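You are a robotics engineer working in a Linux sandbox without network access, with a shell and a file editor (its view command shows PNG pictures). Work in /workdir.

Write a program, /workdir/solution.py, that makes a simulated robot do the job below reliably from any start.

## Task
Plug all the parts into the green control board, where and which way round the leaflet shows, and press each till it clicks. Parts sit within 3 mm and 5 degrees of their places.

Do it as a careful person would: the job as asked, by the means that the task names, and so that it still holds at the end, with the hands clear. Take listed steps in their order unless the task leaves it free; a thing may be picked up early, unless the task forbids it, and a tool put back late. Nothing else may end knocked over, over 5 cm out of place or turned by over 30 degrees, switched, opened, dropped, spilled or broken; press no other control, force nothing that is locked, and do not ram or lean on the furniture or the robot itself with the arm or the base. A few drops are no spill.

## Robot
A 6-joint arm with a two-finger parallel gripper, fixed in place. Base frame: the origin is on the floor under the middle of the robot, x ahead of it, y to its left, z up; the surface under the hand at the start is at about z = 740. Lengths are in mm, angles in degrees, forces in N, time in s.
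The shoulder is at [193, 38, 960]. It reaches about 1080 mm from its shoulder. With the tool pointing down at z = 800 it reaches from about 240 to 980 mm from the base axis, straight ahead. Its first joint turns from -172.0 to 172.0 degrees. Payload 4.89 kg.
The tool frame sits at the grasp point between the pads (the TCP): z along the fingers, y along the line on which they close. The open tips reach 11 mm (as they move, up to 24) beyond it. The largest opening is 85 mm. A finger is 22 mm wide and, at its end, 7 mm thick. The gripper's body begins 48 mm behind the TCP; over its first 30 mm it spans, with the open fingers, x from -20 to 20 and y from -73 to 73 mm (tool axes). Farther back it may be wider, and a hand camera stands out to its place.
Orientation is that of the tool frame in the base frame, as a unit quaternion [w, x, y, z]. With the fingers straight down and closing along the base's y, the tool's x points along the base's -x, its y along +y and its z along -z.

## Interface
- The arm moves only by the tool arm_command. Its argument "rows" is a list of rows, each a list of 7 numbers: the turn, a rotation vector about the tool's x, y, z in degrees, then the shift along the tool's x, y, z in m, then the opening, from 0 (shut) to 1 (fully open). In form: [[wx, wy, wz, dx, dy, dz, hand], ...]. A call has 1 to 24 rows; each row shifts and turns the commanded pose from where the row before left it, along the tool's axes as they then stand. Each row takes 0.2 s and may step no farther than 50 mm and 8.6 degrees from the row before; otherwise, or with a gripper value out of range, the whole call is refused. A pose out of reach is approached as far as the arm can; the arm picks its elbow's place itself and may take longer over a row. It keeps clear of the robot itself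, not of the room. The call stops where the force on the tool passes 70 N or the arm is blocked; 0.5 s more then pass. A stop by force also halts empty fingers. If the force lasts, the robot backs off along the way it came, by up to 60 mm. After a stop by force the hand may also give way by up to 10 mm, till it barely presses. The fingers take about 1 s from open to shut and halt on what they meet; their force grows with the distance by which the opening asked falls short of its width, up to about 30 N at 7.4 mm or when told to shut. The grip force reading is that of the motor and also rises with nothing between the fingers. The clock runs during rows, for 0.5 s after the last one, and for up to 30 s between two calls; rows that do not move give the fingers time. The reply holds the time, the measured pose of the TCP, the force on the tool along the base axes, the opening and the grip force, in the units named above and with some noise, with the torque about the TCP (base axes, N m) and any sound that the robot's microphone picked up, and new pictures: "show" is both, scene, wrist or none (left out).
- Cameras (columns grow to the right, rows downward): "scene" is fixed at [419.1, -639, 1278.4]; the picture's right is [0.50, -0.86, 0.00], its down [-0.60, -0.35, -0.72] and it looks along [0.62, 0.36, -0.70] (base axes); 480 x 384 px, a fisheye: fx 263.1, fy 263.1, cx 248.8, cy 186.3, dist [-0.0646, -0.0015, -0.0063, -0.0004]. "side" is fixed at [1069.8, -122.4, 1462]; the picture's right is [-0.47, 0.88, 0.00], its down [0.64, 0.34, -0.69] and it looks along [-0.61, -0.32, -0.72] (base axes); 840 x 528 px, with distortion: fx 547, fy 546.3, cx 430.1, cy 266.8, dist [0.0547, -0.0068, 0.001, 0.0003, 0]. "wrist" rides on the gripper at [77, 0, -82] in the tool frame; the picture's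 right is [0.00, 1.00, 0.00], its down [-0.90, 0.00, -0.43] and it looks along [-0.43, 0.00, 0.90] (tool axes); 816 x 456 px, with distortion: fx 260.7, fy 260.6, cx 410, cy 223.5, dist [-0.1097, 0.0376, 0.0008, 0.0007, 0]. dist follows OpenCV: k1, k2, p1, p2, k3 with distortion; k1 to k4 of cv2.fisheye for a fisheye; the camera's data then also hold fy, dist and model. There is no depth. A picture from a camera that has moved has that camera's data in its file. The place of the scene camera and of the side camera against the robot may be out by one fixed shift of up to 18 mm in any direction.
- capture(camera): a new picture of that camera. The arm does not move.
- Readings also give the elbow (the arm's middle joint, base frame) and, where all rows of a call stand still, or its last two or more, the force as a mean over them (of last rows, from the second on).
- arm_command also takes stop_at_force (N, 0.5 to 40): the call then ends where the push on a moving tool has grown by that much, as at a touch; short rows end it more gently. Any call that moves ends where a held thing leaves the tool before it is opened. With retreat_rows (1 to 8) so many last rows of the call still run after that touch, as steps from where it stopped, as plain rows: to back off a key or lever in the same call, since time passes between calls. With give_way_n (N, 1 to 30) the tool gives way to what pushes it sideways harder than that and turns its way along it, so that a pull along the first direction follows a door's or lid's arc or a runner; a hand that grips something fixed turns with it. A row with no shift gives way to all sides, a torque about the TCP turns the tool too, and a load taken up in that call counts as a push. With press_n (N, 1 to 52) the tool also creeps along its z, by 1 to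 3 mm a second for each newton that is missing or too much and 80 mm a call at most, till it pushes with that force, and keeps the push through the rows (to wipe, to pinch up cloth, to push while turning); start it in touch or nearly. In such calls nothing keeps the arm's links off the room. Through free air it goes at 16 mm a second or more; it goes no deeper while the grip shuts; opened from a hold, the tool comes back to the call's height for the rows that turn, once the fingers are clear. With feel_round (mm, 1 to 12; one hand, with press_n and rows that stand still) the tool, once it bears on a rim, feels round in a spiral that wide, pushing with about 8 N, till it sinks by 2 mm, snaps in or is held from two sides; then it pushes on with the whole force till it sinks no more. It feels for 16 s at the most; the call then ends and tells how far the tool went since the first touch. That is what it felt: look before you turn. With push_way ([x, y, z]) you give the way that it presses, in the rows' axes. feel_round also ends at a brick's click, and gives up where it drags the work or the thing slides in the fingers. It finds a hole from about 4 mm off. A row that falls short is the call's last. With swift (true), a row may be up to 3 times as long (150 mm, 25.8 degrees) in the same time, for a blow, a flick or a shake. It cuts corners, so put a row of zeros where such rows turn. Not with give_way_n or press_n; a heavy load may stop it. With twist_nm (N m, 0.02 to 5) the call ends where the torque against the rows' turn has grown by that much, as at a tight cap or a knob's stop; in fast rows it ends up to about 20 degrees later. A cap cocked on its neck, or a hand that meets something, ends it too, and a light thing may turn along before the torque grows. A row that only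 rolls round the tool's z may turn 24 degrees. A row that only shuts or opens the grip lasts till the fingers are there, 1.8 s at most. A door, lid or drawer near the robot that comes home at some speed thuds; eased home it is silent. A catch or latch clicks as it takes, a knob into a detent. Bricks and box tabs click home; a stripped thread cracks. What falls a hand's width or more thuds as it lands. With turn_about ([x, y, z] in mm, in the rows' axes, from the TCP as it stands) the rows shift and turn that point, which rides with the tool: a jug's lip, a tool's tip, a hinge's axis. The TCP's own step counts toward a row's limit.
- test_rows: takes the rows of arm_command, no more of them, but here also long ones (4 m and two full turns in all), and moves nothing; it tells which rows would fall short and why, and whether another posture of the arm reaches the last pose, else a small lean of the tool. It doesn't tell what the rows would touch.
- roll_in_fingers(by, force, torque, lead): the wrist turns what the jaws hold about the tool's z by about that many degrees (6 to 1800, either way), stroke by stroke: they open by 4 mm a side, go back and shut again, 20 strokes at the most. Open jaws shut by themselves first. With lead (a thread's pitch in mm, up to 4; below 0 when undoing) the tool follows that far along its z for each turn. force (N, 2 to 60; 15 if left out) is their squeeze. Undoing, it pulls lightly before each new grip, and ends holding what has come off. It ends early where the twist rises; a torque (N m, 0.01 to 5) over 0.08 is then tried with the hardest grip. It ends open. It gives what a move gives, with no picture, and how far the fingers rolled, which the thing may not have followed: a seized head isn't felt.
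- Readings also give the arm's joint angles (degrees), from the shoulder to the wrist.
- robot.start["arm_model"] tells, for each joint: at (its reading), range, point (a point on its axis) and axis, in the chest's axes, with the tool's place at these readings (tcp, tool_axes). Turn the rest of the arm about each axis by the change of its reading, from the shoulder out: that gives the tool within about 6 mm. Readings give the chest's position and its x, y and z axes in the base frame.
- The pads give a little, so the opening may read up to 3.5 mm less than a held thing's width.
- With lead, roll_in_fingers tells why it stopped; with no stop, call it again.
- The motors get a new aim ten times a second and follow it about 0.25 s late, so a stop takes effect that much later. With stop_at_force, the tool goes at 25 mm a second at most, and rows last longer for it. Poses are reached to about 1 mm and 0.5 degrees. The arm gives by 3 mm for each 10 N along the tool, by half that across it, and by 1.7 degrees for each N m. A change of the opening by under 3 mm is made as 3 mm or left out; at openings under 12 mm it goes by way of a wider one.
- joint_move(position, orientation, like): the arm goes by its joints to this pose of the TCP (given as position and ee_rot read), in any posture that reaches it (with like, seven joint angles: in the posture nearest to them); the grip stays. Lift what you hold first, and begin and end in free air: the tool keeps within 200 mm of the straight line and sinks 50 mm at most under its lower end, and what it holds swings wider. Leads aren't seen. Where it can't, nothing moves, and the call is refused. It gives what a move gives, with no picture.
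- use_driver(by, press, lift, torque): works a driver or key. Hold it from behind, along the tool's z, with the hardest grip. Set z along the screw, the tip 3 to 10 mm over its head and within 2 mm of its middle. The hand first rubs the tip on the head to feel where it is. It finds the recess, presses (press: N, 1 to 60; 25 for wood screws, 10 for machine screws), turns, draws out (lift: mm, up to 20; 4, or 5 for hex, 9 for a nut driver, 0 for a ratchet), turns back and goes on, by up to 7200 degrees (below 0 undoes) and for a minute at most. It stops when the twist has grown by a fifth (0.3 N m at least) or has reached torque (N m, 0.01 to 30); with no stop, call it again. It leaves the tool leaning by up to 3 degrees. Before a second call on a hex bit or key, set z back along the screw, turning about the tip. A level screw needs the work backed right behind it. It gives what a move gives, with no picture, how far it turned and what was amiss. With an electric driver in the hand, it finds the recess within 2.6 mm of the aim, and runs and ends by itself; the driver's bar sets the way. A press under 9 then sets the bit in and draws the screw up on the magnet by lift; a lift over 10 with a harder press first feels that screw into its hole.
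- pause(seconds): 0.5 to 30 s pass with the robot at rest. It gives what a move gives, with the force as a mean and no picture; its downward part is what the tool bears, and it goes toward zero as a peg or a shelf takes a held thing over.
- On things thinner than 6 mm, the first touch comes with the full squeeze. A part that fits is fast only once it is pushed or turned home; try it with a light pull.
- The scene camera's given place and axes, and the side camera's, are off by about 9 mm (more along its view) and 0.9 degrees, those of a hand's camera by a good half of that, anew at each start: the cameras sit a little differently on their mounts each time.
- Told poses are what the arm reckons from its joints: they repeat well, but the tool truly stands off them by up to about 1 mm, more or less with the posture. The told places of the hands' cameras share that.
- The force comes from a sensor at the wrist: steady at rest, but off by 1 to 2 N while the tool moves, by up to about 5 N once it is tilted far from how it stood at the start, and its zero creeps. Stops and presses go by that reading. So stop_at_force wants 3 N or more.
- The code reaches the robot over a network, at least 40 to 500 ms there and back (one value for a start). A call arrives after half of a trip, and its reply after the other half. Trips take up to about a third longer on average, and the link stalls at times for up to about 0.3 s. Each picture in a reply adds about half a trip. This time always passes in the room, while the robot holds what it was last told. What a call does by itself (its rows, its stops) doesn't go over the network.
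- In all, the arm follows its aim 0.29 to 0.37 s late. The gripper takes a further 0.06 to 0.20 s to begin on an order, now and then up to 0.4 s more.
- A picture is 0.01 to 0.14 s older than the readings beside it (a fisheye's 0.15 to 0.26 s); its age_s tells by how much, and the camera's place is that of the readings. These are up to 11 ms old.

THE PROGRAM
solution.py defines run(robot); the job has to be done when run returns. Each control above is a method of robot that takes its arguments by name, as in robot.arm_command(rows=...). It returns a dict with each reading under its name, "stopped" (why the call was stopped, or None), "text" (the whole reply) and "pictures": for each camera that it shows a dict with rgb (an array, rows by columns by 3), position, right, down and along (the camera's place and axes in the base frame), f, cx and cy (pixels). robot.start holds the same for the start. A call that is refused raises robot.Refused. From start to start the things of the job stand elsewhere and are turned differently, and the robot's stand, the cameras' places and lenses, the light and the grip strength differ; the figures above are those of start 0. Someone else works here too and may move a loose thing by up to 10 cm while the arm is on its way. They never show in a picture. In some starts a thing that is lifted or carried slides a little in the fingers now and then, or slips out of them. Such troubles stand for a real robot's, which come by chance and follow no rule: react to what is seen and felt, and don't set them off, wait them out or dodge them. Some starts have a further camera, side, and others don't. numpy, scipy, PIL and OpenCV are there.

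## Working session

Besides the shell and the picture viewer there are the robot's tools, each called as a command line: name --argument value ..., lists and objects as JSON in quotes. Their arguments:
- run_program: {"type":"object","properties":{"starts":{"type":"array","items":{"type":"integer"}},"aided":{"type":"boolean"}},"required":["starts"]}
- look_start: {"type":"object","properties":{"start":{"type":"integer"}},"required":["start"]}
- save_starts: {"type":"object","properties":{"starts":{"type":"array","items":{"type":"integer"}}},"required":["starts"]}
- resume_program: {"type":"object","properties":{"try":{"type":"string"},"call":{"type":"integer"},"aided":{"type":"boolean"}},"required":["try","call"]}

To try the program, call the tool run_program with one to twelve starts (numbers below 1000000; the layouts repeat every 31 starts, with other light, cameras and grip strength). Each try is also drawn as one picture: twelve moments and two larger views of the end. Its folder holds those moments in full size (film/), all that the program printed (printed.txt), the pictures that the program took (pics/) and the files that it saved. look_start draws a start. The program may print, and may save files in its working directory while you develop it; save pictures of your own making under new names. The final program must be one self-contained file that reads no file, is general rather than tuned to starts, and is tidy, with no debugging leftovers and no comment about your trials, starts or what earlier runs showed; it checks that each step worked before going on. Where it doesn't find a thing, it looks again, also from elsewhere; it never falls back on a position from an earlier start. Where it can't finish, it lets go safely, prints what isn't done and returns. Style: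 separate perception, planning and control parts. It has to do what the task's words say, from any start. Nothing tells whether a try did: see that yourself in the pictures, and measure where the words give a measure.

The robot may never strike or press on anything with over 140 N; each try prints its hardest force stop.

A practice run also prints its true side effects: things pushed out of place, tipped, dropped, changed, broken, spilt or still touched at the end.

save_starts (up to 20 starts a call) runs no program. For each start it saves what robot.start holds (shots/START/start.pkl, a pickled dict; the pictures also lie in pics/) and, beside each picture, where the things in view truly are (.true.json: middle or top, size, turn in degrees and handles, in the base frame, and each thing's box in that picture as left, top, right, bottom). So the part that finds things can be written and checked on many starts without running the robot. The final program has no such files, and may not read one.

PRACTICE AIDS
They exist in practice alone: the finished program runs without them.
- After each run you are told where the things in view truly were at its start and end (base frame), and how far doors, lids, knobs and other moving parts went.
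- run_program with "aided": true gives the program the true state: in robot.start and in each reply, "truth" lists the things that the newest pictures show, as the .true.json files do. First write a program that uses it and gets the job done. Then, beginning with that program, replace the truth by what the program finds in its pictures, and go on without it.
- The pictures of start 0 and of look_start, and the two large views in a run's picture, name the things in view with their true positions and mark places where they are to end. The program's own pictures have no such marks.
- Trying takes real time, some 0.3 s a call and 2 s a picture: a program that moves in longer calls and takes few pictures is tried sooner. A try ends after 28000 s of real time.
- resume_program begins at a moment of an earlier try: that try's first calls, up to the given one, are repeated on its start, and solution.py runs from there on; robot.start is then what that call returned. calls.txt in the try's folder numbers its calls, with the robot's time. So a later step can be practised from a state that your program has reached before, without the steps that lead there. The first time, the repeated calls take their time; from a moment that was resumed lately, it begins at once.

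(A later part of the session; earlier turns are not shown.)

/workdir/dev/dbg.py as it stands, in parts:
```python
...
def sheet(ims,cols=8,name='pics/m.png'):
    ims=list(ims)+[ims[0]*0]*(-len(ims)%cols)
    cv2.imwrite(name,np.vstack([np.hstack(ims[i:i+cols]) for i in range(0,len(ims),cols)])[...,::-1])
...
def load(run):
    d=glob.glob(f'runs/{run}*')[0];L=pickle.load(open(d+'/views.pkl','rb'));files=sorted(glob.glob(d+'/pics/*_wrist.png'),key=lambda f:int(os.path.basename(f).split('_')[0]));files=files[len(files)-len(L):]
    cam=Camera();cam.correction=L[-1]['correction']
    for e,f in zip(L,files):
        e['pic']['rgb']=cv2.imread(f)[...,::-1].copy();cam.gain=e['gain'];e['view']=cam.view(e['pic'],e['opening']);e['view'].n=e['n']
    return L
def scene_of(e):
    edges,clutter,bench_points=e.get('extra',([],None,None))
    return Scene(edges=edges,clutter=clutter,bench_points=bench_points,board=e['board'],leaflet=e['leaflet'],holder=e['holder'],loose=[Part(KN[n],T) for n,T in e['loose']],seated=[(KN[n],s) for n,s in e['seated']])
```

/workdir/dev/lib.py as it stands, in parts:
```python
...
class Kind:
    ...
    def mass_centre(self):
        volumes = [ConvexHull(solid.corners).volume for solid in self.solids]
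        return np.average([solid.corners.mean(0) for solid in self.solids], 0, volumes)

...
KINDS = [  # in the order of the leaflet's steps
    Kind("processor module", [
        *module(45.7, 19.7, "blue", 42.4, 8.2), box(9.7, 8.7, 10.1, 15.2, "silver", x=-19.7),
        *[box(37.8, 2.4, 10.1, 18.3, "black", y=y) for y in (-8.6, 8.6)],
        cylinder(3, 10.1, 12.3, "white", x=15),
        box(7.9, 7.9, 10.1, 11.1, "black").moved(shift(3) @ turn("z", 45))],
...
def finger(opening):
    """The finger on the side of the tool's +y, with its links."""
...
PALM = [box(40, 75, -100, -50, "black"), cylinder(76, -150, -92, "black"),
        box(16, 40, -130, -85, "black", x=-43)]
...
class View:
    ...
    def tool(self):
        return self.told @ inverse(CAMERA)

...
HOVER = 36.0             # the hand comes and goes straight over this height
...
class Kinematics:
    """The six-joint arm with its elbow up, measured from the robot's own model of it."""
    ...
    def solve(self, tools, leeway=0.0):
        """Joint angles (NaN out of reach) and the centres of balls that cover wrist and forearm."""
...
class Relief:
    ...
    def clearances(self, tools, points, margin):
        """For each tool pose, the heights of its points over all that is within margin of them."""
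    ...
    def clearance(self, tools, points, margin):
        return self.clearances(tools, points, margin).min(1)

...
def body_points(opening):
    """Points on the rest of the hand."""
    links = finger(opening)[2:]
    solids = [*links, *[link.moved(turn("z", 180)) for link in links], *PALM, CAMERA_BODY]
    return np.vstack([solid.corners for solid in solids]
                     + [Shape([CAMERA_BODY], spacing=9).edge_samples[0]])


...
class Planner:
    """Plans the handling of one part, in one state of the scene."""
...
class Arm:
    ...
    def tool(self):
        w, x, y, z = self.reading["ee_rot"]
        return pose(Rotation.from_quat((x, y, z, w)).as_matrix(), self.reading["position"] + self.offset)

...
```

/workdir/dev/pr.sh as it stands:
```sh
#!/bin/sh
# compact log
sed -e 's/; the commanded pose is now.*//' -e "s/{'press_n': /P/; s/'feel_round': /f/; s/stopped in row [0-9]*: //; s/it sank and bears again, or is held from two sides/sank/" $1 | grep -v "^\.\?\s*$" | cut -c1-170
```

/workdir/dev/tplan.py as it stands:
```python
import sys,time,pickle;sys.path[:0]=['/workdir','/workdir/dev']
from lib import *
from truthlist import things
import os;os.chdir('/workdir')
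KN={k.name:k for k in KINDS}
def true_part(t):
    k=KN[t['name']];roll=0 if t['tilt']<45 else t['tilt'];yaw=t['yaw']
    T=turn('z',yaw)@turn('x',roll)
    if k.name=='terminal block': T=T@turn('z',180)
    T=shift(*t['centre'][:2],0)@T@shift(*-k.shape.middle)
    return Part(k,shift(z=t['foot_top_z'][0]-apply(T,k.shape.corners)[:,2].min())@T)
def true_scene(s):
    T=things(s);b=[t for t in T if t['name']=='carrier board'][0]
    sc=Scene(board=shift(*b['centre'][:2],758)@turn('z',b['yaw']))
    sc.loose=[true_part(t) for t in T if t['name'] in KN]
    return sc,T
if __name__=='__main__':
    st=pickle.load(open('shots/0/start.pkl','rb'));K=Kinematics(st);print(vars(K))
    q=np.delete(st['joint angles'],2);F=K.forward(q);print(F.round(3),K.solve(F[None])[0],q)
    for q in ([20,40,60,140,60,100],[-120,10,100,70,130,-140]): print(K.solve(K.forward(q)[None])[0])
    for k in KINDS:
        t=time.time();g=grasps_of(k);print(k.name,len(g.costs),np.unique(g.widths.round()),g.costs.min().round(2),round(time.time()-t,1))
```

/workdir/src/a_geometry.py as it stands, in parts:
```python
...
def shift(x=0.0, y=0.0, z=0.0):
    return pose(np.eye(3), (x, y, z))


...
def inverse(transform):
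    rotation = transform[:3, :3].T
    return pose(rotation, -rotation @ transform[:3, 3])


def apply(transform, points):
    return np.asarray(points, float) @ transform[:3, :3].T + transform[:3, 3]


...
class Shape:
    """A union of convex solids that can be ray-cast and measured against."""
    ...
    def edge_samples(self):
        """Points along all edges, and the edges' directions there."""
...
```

```bash
cd /workdir && dev/pr.sh runs/022_start5/printed.txt | grep -n -B7 -A4 "force on the tool\|blocked\|passed" | cut -c1-200 | head -80; dev/pr.sh runs/022_start5/printed.txt | sed -n '/v79 study/,/v92 pressed/p'; dev/pr.sh runs/022_start1/printed.txt | sed -n '/v137 study/,/v140 pressed/p'
```

```text
183-  v102 board [0. 0. 0. 0.] 0
184-  v103 refind [-0.06 -0.23 -0.25  0.  ] 10
185-  v104 in hand 0.00 [0. 0. 0.] 0.71638906 down [-0.91 -0.    0.42]
186-  v104 board [0. 0. 0. 0.] 0
187-  v104 enter [0.94 0.1  4.28]
188-   #487 t1075.0 P10.0} heard=None went=None F=[-8.2, 7.3, 16.2] w=12.8 :: None
189-  v104 enter [ 0.33 -0.19  3.38]
190:   #488 t1076.9 P10.0, f3.0} heard=None went=[2.9, 9.8, 5.9] F=[-1.4, 2.6, 0.8] w=12.8 :: the force on the tool passed its limit at 87 N (the readings are from after the 
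191-  v104 pressed terminal block False part in seat frame [  0.81   2.33   0.86  -4.57 -11.11  12.7 ]
192-  v105 in hand 2.00 [0.73 0.   0.6 ] 0.6165485 down [-0.91 -0.    0.42]
193-  v105 board [0. 0. 0. 0.] 0
194-  v106 refind [-0.04  0.01  0.49  0.  ] 10
--
205-  v113 in hand 0.00 [0. 0. 0.] 0.5730743 down [-0.91 -0.    0.42]
206-  v113 board [0. 0. 0. 0.] 0
207-  v114 refind [ 0.01  0.16 -0.28  0.  ] 10
208-  v115 in hand 0.00 [0. 0. 0.] 0.5799146 down [-0.91 -0.    0.42]
209-  v115 board [0. 0. 0. 0.] 0
210-  v115 enter [0.38 0.3  3.82]
211-   #533 t1166.9 P10.0} heard=None went=None F=[-1.0, -1.0, 9.0] w=12.8 :: None
212:   #534 t1168.8 P20.0} heard=None went=None F=[-1.0, -1.3, 2.8] w=13.1 :: the force on the tool passed its limit at 70 N (the readings are from after the st
213:   #535 t1170.7 P32.0} heard=None went=None F=[11.5, -10.5, -19.4] w=13.1 :: the force on the tool passed its limit at 76 N (the readings are from after the st
214-  v115 pressed terminal block False part in seat frame [ 1.18 -5.64  0.08  0.25 -3.77 -6.32]
215-  v116 in hand 6.00 [15.06  0.   -2.23] 0.46119493 down [-0.91 -0.    0.42]
216-  v116 board [0. 0. 0. 0.] 0
217-  v117 refind [ 1.28 -8.18 -3.72  0.  ] 11
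  v79 study terminal block [ev 1665 c 0.73 o 0.77 q 0.56 s 2042] up [-0.    1.   -0.01] moved 0.92 False
  v79 found display module [ 850.14 -564.16  749.37] [ev 2949 c 0.72 o 0.67 q 0.48 s 2210]
  v79 plan terminal block bench [20.6] [2.1] [1.82] lean 4.45 then 4.45 tips 7.37
  v80 confirm [ 0.   -0.31  0.    0.13  0.    0.29] [ev 1625 c 0.71 o 0.76 q 0.54 s 1930]
  v80 touch 7.37 None
  v80 grip 0.00 20.60 [-1.4, 0.1, 3.2] [-0.3  -0.11  0.02 -0.42 -0.22 -1.94]
terminal block: the fingers closed to 0.0 mm, not 20.6
   #364 t809.8 {} heard=None went=None F=[-0.7, -0.2, -0.9] w=0.0 :: the held thing left the tool
While freeing the hand: the arm was stopped: the held thing left the tool
  v82 study terminal block [ev 1607 c 0.70 o 0.75 q 0.52 s 1665] up [ 0.    1.   -0.01] moved 4.73 False
  v82 plan terminal block bench [20.6] [1.88] [1.91] lean 39.45 then 39.45 tips 5.23
  v83 confirm [-0.    0.37 -0.   -0.42 -0.   -0.5 ] [ev 1569 c 0.72 o 0.84 q 0.60 s 2110]
  v83 touch 5.23 None
  v83 grip 20.90 20.60 [-1.0, -0.2, 0.2] [ 0.04  0.18  0.04  0.08 -0.05 -0.18]
   #385 t857.7 {} heard=None went=None F=[-0.8, 0.0, -0.1] w=0.0 :: the held thing left the tool
terminal block: the part has slipped out of the fingers
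  v85 board [ 0.01 -0.01 -0.16  0.  ] 10
  v87 found terminal block [ 827.96 -552.1   749.94] [ev 931 c 0.57 o 0.45 q 0.26 s 398]
  v89 study terminal block [ev 1607 c 0.73 o 0.83 q 0.61 s 2188] up [ 0.    1.   -0.01] moved 0.95 False
  v89 plan terminal block socket [20.59] [2.06] [2.73] lean 45.55 then 45.00 tips 1.24
  v90 confirm [ 0.    0.86 -0.01 -0.12 -0.01 -0.67] [ev 1605 c 0.73 o 0.54 q 0.39 s 1521]
  v90 touch 1.24 None
  v90 grip 21.20 20.59 [1.5, -1.9, -0.4] [ 0.15 -0.16  0.06 -0.18  0.12  0.19]
  v92 in hand 0.00 [0. 0. 0.] 0.91199166 down [ 0.71 -0.    0.71]
  v92 board [ 0.11 -0.09  0.08  0.  ] 3
  v92 enter [ 0.6  -0.04  4.74]
   #420 t929.8 P10.0} heard=None went=None F=[-1.3, 0.0, 9.5] w=20.9 :: None
  v92 enter [ 0.4  -0.24  4.34]
   #421 t934.0 P10.0, f3.0} heard=None went=[-0.4, 2.2, -6.0] F=[-0.3, -1.2, 2.2] w=20.9 :: sank
   #422 t936.1 P20.0} heard=snap went=None F=[-3.9, 1.5, 19.9] w=20.9 :: None
  v92 pressed terminal block True part in seat frame [-0.87  1.35  0.75 -0.22 -2.42 -3.24]
  v137 study buzzer [ev 1268 c 0.90 o 0.51 q 0.46 s 1077] up [ 0.86 -0.28  0.43] moved 6.84 False
  v137 plan buzzer socket [18.72] [2.11] [0.78] lean 9.30 then 55.00 tips 5.40
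  v138 confirm [-2.33  0.76 -1.18 -0.01 -0.99 -0.62] [ev 1136 c 0.82 o 0.77 q 0.63 s 1247]
  v138 touch 5.40 None
  v138 grip 18.90 18.72 [0.0, -0.9, -1.2] [ 0.11 -0.08 -0.3  -0.45 -0.43  0.1 ]
  v140 in hand 0.00 [0. 0. 0.] 0.74365854 down [-0.82 -0.    0.57]
  v140 board [ 0.09  0.15 -0.41  0.  ] 9
  v140 enter [0.2  0.01 3.77]
   #632 t1463.0 P10.0} heard=None went=None F=[-0.4, -2.6, 9.7] w=18.9 :: None
   #633 t1465.2 P20.0} heard=None went=None F=[-1.7, -3.7, 19.9] w=18.9 :: None
   #634 t1467.4 P32.0} heard=snap went=None F=[-4.1, -2.7, 26.5] w=18.9 :: None
  v140 pressed buzzer True part in seat frame [ 0.08  0.36  0.37 -0.83  0.44 -7.29]
```

```bash
cd /workdir && cat dev/t7.py; python3 - <<'E'
import sys;sys.path.insert(0,'/workdir/dev')
from dbg import *
for k in KINDS:
    print(k.name,k.mass_centre.round(1),[(r[2,:3].round(2).tolist(),round(t)) for r,t in k.rests])
E
```

```text
from dbg import *
from scipy.spatial import Delaunay
LF=pickle.load(open('dev/leaflets.pkl','rb'))
K=Kinematics(pickle.load(open('shots/0/start.pkl','rb')))
def desc(T): return '%s%2.0f'%('H' if T[2,0]>0 else 'L',angle_between(T[:3,2],-UP))
ONLY=os.environ.get('ONLY')
def scene(s):
    sc,T=true_scene(s);sc.leaflet,sc.holder=LF[s];sc.clutter=np.zeros((0,3))
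    hull=Delaunay(np.vstack([[p.middle[:2] for p in sc.loose],apply(sc.board,BOARD.corners)[:,:2]]))
    g=apply(sc.bench,np.array(list(product(range(-400,401,20),range(-400,401,20),[0]))));sc.bench_points=g[hull.find_simplex(g[:,:2])>=0]
    return sc
if __name__=='__main__':
  for s in map(int,sys.argv[1:]):
    t0=time.time();sc=scene(s)
    out=[];cur=shift(400,0,1050)@turn('y',180)
    for k in KINDS:
        for _ in k.seats:
            cands=[p for p in sc.loose if p.kind is k]
            if not cands: out.append(k.name[:4]+':absent');continue
            part=cands[0];txt=k.name[:4]+':'
            if ONLY and k.name[:4] not in ONLY: sc.loose.remove(part);sc.seated.append((k,sc.free_seats(k)[0]));continue
            for leg in range(4):
                P=Planner(K,sc,k,part);r=P.plan_pick(part,P.sockets())
                if r is None: txt+='***FAIL(r=%d)'%norm(part.middle[:2]-K.base[:2]);sc.loose.remove(part);sc.seated.append((k,sc.free_seats(k)[0]));break
                g,tool,st=r;put=st.pose@g.tools[0]
                c1=P.costs(tool[None],g.widths,'source')[0];c2=P.options(st,g)[0][0]
                txt+='%s%s>%s%s'%('xyz'[np.abs(g.tools[0][:3,1]).argmax()],desc(tool),desc(put),'' if st.role=='socket' else '['+st.role+']')
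                if c1+c2+g.costs[0]>7.5: txt+='(%.1f,%.1f,%.1f)'%(c1,g.costs[0],c2)
                if Navigator(K,sc,g.widths[0]+20).route(cur,hover_over(tool)) is None: txt+='!R1'
                sc.loose.remove(part)
                if Navigator(K,sc,g.widths[0],apply(inverse(g.tools[0]),k.shape.corners)).route(hover_over(tool),hover_over(put)) is None: txt+='!R2'
                cur=hover_over(put)
                if st.role=='socket': sc.seated.append((k,st.seat));break
                part=Part(k,st.pose);sc.loose.append(part)
            out.append(txt)
    print(s,' '.join(out),round(time.time()-t0),flush=True)
processor module [-1.7 -0.1  9.9] [([-0.0, 0.0, -1.0], 49), ([0.0, 0.0, 1.0], 42), ([0.0, 1.0, -0.01], 8), ([0.0, -1.0, -0.01], 8)]
motor driver [-2.2 -0.1 12.8] [([-0.0, 0.0, -1.0], 32), ([1.0, 0.0, -0.08], 29), ([0.0, 1.0, -0.04], 28), ([0.0, 0.0, 1.0], 28), ([0.0, -1.0, -0.04], 28), ([-0.99, 0.0, -0.13], 9)]
radio module [-0.6 -0.2 10.7] [([0.0, 0.0, 1.0], 37), ([-0.39, 0.0, -0.92], 25), ([0.0, 1.0, 0.0], 14), ([0.0, -1.0, 0.0], 14), ([0.99, 0.0, -0.12], 10), ([-0.89, 0.0, -0.45], 6), ([-0.88, -0.15, 0.45], 4)]
relay [ 0.   0.  11.7] [([-0.0, 0.0, -1.0], 36), ([0.0, 1.0, 0.0], 34), ([0.0, 0.0, 1.0], 29), ([-1.0, 0.0, 0.0], 29)]
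terminal block [ 0.   0.  11.4] [([-0.0, 0.0, -1.0], 37), ([0.0, 1.0, -0.01], 27), ([0.0, 0.0, 1.0], 17), ([-1.0, 0.0, 0.0], 17)]
blade fuse [ 0.   0.  12.9] [([0.0, 1.0, 0.0], 68), ([-0.0, 0.0, -1.0], 19), ([-1.0, 0.0, 0.0], 14)]
display module [ 0.  -1.8 12.5] [([-0.0, 0.0, -1.0], 55), ([0.0, 0.0, 1.0], 45), ([0.0, 1.0, 0.0], 17), ([0.0, -1.0, 0.0], 14), ([-1.0, 0.0, -0.01], 12), ([1.0, 0.0, -0.01], 12)]
buzzer [-0.   0.   9.6] [([-0.0, 0.0, -1.0], 52), ([0.0, 0.0, 1.0], 34), ([-0.95, 0.31, 0.0], 9), ([0.86, -0.28, 0.43], 4)]
distance sensor [-0.   0.8 17.1] [([0.0, -1.0, 0.0], 55), ([0.0, 1.0, -0.0], 40), ([0.0, 0.17, -0.99], 30), ([0.99, 0.12, -0.0], 8), ([-0.99, 0.12, -0.0], 8), ([0.0, 0.0, 1.0], 7)]
speed knob [-0.  -0.   8.4] [([0.0, 0.0, 1.0], 49), ([-0.0, 0.0, -1.0], 45), ([-0.95, 0.31, -0.0], 9)]
```

```bash
cd /workdir && dev/pr.sh runs/022_start5/printed.txt | sed -n '/v92 pressed/,/== blade/p' | cut -c1-190
```

```text
  v92 pressed terminal block True part in seat frame [-0.87  1.35  0.75 -0.22 -2.42 -3.24]
== terminal block call 426 t 942.8 loose 6 cpu 170
  v94 study terminal block [ev 1144 c 0.66 o 0.63 q 0.41 s 823] up [-0.  0. -1.] moved 0.69 False
  v94 found display module [ 855.2  -564.    749.37] [ev 2211 c 0.69 o 0.72 q 0.50 s 1732]
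  v94 plan terminal block bench [12.69] [5.44] [20.87] lean 25.00 then 65.00 tips 0.60
  v95 confirm [-0.   -0.   -0.6   0.63  0.02  0.  ] [ev 1152 c 0.72 o 0.82 q 0.59 s 1191]
  v95 touch 0.60 None
  v95 grip 12.80 12.69 [-0.6, -0.1, 0.0] [-0.03 -0.02  0.01 -0.2   0.31 -0.54]
  v97 in hand -2.00 [ 0.  0. -0.] 0.6067314 down [-0.9  -0.    0.43]
  v97 set down bench -2.27
  v99 study terminal block [ev 996 c 0.70 o 0.63 q 0.44 s 763] up [1. 0. 0.] moved 3.48 False
  v99 plan terminal block socket [12.8] [1.48] [0.99] lean 25.00 then 65.00 tips 0.58
  v100 confirm [ 1.33  0.    0.    0.    0.47 -0.49] [ev 1165 c 0.66 o 0.50 q 0.33 s 784]
  v100 touch 0.58 None
  v100 grip 12.80 12.80 [-0.1, -0.3, -0.6] [ 0.48  0.08 -0.01 -0.68 -0.87 -0.02]
  v102 in hand 0.00 [0. 0. 0.] 0.68844664 down [-0.91 -0.    0.42]
  v102 board [0. 0. 0. 0.] 0
  v103 refind [-0.06 -0.23 -0.25  0.  ] 10
  v104 in hand 0.00 [0. 0. 0.] 0.71638906 down [-0.91 -0.    0.42]
  v104 board [0. 0. 0. 0.] 0
  v104 enter [0.94 0.1  4.28]
   #487 t1075.0 P10.0} heard=None went=None F=[-8.2, 7.3, 16.2] w=12.8 :: None
  v104 enter [ 0.33 -0.19  3.38]
   #488 t1076.9 P10.0, f3.0} heard=None went=[2.9, 9.8, 5.9] F=[-1.4, 2.6, 0.8] w=12.8 :: the force on the tool passed its limit at 87 N (the readings are from after the 
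  v104 pressed terminal block False part in seat frame [  0.81   2.33   0.86  -4.57 -11.11  12.7 ]
  v105 in hand 2.00 [0.73 0.   0.6 ] 0.6165485 down [-0.91 -0.    0.42]
  v105 board [0. 0. 0. 0.] 0
  v106 refind [-0.04  0.01  0.49  0.  ] 10
  v107 in hand 2.00 [0.35 0.   0.29] 0.632393 down [-0.89 -0.01  0.45]
  v107 board [0. 0. 0. 0.] 0
terminal block: the part gives way in the fingers
  v108 in hand -4.00 [-0.7   0.   -0.57] 0.7850389 down [ 0.48 -0.    0.87]
  v108 set down bench -0.63
  v110 study terminal block [ev 993 c 0.72 o 0.71 q 0.51 s 927] up [-1.  0.  0.] moved 4.02 False
  v110 plan terminal block socket [12.8] [1.48] [0.99] lean 25.00 then 65.00 tips 0.58
  v111 confirm [-1.81 -0.    0.    0.   -0.65 -0.5 ] [ev 1041 c 0.62 o 0.66 q 0.41 s 812]
  v111 touch 0.58 None
  v111 grip 13.10 12.80 [-0.8, -0.1, -0.9] [ 0.12 -0.04  0.09 -0.22 -0.03 -0.15]
  v113 in hand 0.00 [0. 0. 0.] 0.5730743 down [-0.91 -0.    0.42]
  v113 board [0. 0. 0. 0.] 0
  v114 refind [ 0.01  0.16 -0.28  0.  ] 10
  v115 in hand 0.00 [0. 0. 0.] 0.5799146 down [-0.91 -0.    0.42]
  v115 board [0. 0. 0. 0.] 0
  v115 enter [0.38 0.3  3.82]
   #533 t1166.9 P10.0} heard=None went=None F=[-1.0, -1.0, 9.0] w=12.8 :: None
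   #534 t1168.8 P20.0} heard=None went=None F=[-1.0, -1.3, 2.8] w=13.1 :: the force on the tool passed its limit at 70 N (the readings are from after the st
   #535 t1170.7 P32.0} heard=None went=None F=[11.5, -10.5, -19.4] w=13.1 :: the force on the tool passed its limit at 76 N (the readings are from after the st
  v115 pressed terminal block False part in seat frame [ 1.18 -5.64  0.08  0.25 -3.77 -6.32]
  v116 in hand 6.00 [15.06  0.   -2.23] 0.46119493 down [-0.91 -0.    0.42]
  v116 board [0. 0. 0. 0.] 0
  v117 refind [ 1.28 -8.18 -3.72  0.  ] 11
terminal block: the part can't be set there as it is now held
  v118 in hand -6.00 [-6.57  0.    7.41] 0.38032332 down [0.52 0.   0.86]
  v118 set down bench 1.52
  v120 study terminal block [ev 1007 c 0.73 o 0.76 q 0.55 s 989] up [1. 0. 0.] moved 16.97 False
  v120 plan terminal block socket [12.8] [0.6] [0.64] lean 45.00 then 45.00 tips 1.53
  v121 confirm [ 0.14 -0.   -0.    0.    0.24 -1.79] [ev 909 c 0.57 o 0.84 q 0.48 s 800]
  v121 touch 1.53 None
  v121 grip 12.80 12.80 [-0.8, -0.7, -0.8] [-0.01  0.08  0.06 -0.25  0.13 -0.47]
  v123 in hand 0.00 [0. 0. 0.] 0.60040677 down [-0.71  0.    0.7 ]
  v123 board [-0.    0.1   0.04  0.  ] 1
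  v123 enter [0.32 0.06 3.29]
   #573 t1247.7 P10.0} heard=None went=None F=[-4.3, 0.4, 10.0] w=12.8 :: None
   #574 t1249.8 P20.0} heard=snap went=None F=[-7.8, 3.8, 14.3] w=13.1 :: None
  v123 pressed terminal block True part in seat frame [-0.16  0.36  0.25  0.56  0.1  -3.6 ]
== blade fuse call 578 t 1256.7 loose 5 cpu 212
```

```bash
cd /workdir && cat > dev/t26.py <<'E'
from dbg import *
L=load('022_start5')
ims=[cv2.resize(L[i]['pic']['rgb'],(816,456)) for i in (101,104,115,116)]
sheet(ims,2)
E
python3 dev/t26.py
```

```text
(no output)
```

View /workdir/pics/m.png

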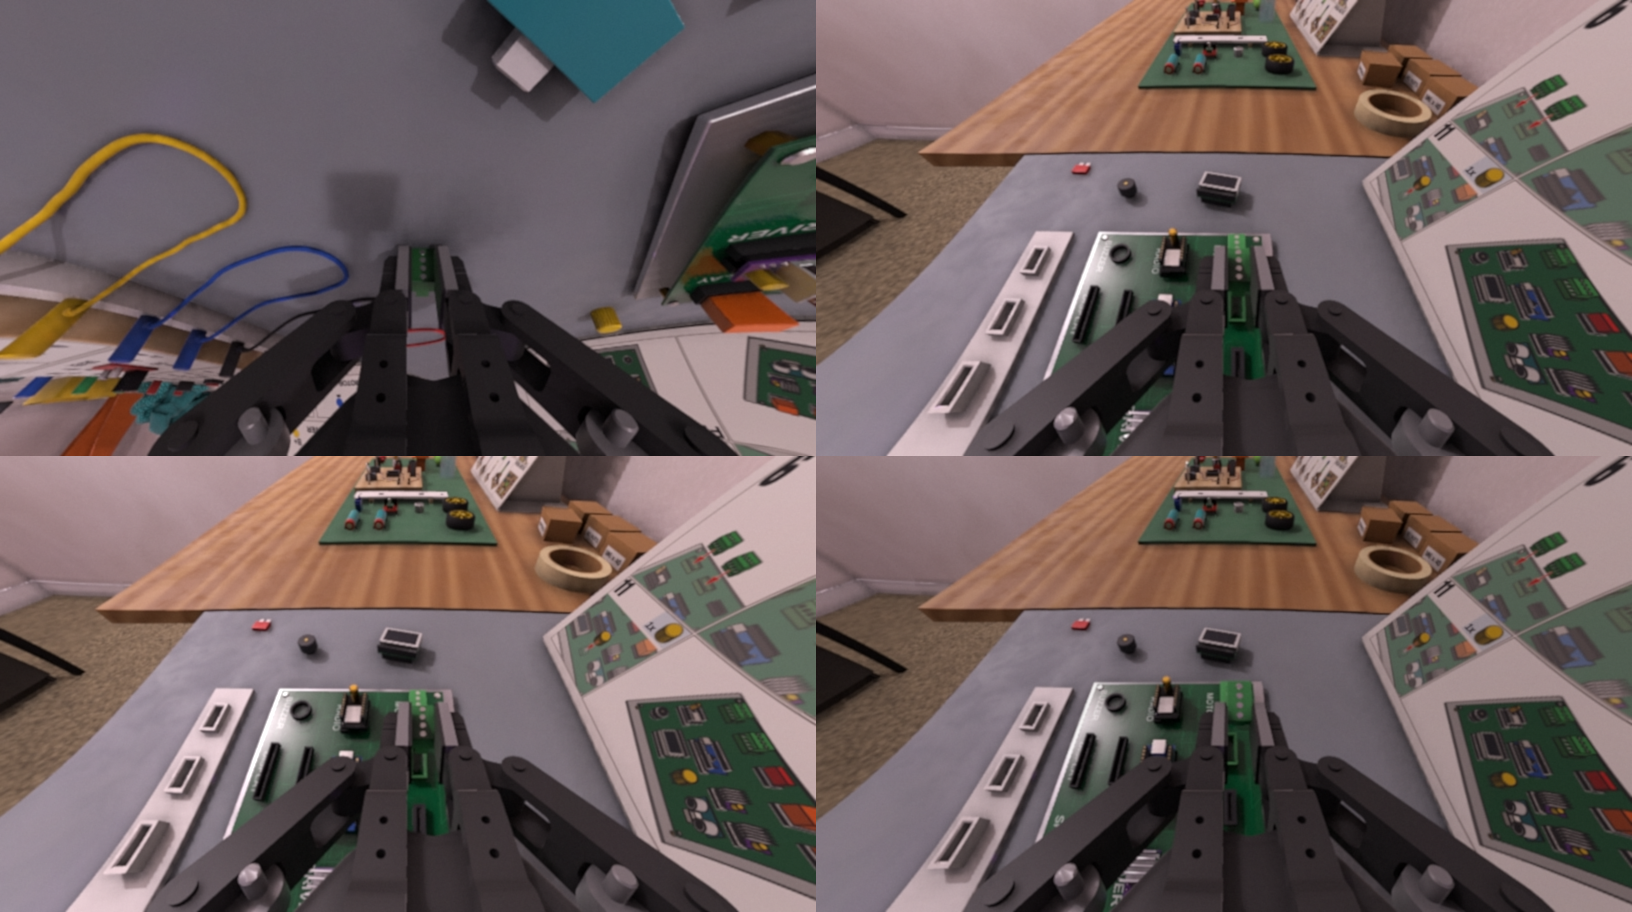

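```bash
cd /workdir && cat > dev/t27.py <<'E'
from dbg import *
L=load('022_start5')
start=pickle.load(open('shots/5/start.pkl','rb'));kin=Kinematics(start)
for i in (104,115):
    e=L[i];sc=scene_of(e);k=KN[e['hold'][0]];tool=shift(z=-HOVER)@e['view'].tool
    pl=Planner(kin,sc,k)
    print(kin.solve(tool[None])[0],'corners',pl.coarse.clearance(tool[None],body_points(17.),8))
    links=finger(13.)[2:]
    for s in [*links,*PALM]:
        pts=Shape([s],spacing=3).edge_samples[0]
        c=pl.fine.clearances(tool[None],pts,0)[0];print('  ',c.min().round(1),pts[c.argmin()],apply(inverse(sc.board)@tool,pts[c.argmin()]))
print(len(body_points(17.)))
E
python3 dev/t27.py; sed -n 1,212p src/a_geometry.py | grep -n "class Shape" -A62
```

```text
[[-64.25  67.11  73.53 182.65  34.53 137.49]] corners [7.08]
   23.4 [-13.5   16.33 -15.65] [-0.04 63.38 23.43]
   9.6 [-19.5    7.6  -48.77] [32.56 54.78 31.93]
   39.4 [-13.5   30.72 -27.48] [10.63 77.81 28.43]
   9.7 [-20.  -6. -50.] [33.94 41.19 31.98]
   11.2 [-37.84  -4.5  -92.  ] [79.54 42.89 33.5 ]
   -3.7 [-51.    -6.15 -85.  ] [78.75 41.24 18.61]
[[-64.23  67.27  73.34 183.22  34.93 138.05]] corners [6.76]
   23.3 [-13.5   16.33 -15.65] [-0.26 64.96 23.27]
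   17.1 [-19.5    7.35 -66.86] [48.67 55.74 39.38]
   39.3 [-13.5   30.72 -27.48] [10.51 79.29 28.31]
   9.5 [-20.  -6. -50.] [33.54 42.48 31.77]
   11.0 [-37.84  -4.5  -92.  ] [79.15 43.81 33.29]
   -3.9 [-51.    -6.15 -85.  ] [78.34 42.21 18.41]
148
139:class Shape:
140-    """A union of convex solids that can be ray-cast and measured against."""
141-
142-    def __init__(self, solids, spacing=1.3):
143-        self.solids, self.spacing = list(solids), spacing
144-        planes = [solid.planes() for solid in self.solids]
145-        self.planes = np.vstack(planes).astype(np.float32)
146-        self.firsts = np.cumsum([0] + [len(p) for p in planes[:-1]])
147-        self.colours = np.array([COLOURS.index(solid.colour) for solid in self.solids])
148-        self.corners = np.vstack([solid.corners for solid in self.solids])
149-        self.low, self.high = self.corners.min(0), self.corners.max(0)
150-        self.middle = (self.low + self.high) / 2
151-        self.radius = norm(self.corners - self.middle, axis=1).max()
152-
153-    @cached_property
154-    def edge_samples(self):
155-        """Points along all edges, and the edges' directions there."""
156-        points, tangents = [], []
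157-        for solid in self.solids:
158-            for start, end in zip(*solid.edges()):
159-                count = int(round(norm(end - start) / self.spacing))
160-                shares = (np.arange(count) + 0.5) / max(count, 1)
161-                points.append(start + shares[:, None] * (end - start))
162-                tangents.append(np.tile(unit(end - start), (count, 1)))
163-        return np.vstack(points), np.vstack(tangents)
164-
165-    def cast(self, origin, rays):
166-        """Distance to the first hit of each unit ray (inf if none), and the solid that it hits."""
167-        slope = self.planes[:, :3] @ np.asarray(rays, np.float32).T
168-        slope[slope == 0] = 1e-9
169-        reach = (self.planes[:, 3] - self.planes[:, :3] @ np.float32(origin))[:, None] / slope
170-        enter = np.maximum.reduceat(np.where(slope < 0, reach, -np.inf), self.firsts)
171-        leave = np.minimum.reduceat(np.where(slope > 0, reach, np.inf), self.firsts)
172-        enter[(enter > leave) | (enter < 0)] = np.inf
173-        return enter.min(0), enter.argmin(0)
174-
175-    def distance(self, points):
176-        """A lower bound of each point's distance from the shape; negative inside."""
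177-        heights = self.planes[:, :3] @ np.asarray(points, np.float32).T - self.planes[:, 3:]
178-        return np.maximum.reduceat(heights, self.firsts).min(0)
179-
180-
181-class Lens:
182-    """Projection of a pinhole camera with OpenCV distortion, or of a fisheye."""
183-
184-    def __init__(self, picture):
185-        self.focal = np.array([picture["f"], picture.get("fy", picture["f"])], float)
186-        self.centre = np.array([picture["cx"], picture["cy"]], float)
187-        self.dist = np.array(picture.get("dist", np.zeros(5)), float)
188-        self.fisheye = picture.get("model") == "fisheye"
189-        self.size = np.array(picture["rgb"].shape[1::-1])
190-
191-    def _distort(self, flat):
192-        r2 = (flat ** 2).sum(-1, keepdims=True)
193-        if self.fisheye:
194-            radius = np.sqrt(r2) + 1e-9
195-            angle = np.arctan(radius)
196-            return flat / radius * angle * np.polyval(np.r_[self.dist[3::-1], 1], angle ** 2)
197-        k1, k2, p1, p2, k3 = np.r_[self.dist, 0][:5]
198-        skew = 2 * (flat * (p2, p1)).sum(-1, keepdims=True)
199-        return flat * (1 + r2 * (k1 + r2 * (k2 + r2 * k3)) + skew) + r2 * (p2, p1)
200-
201-    def project(self, points):
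```

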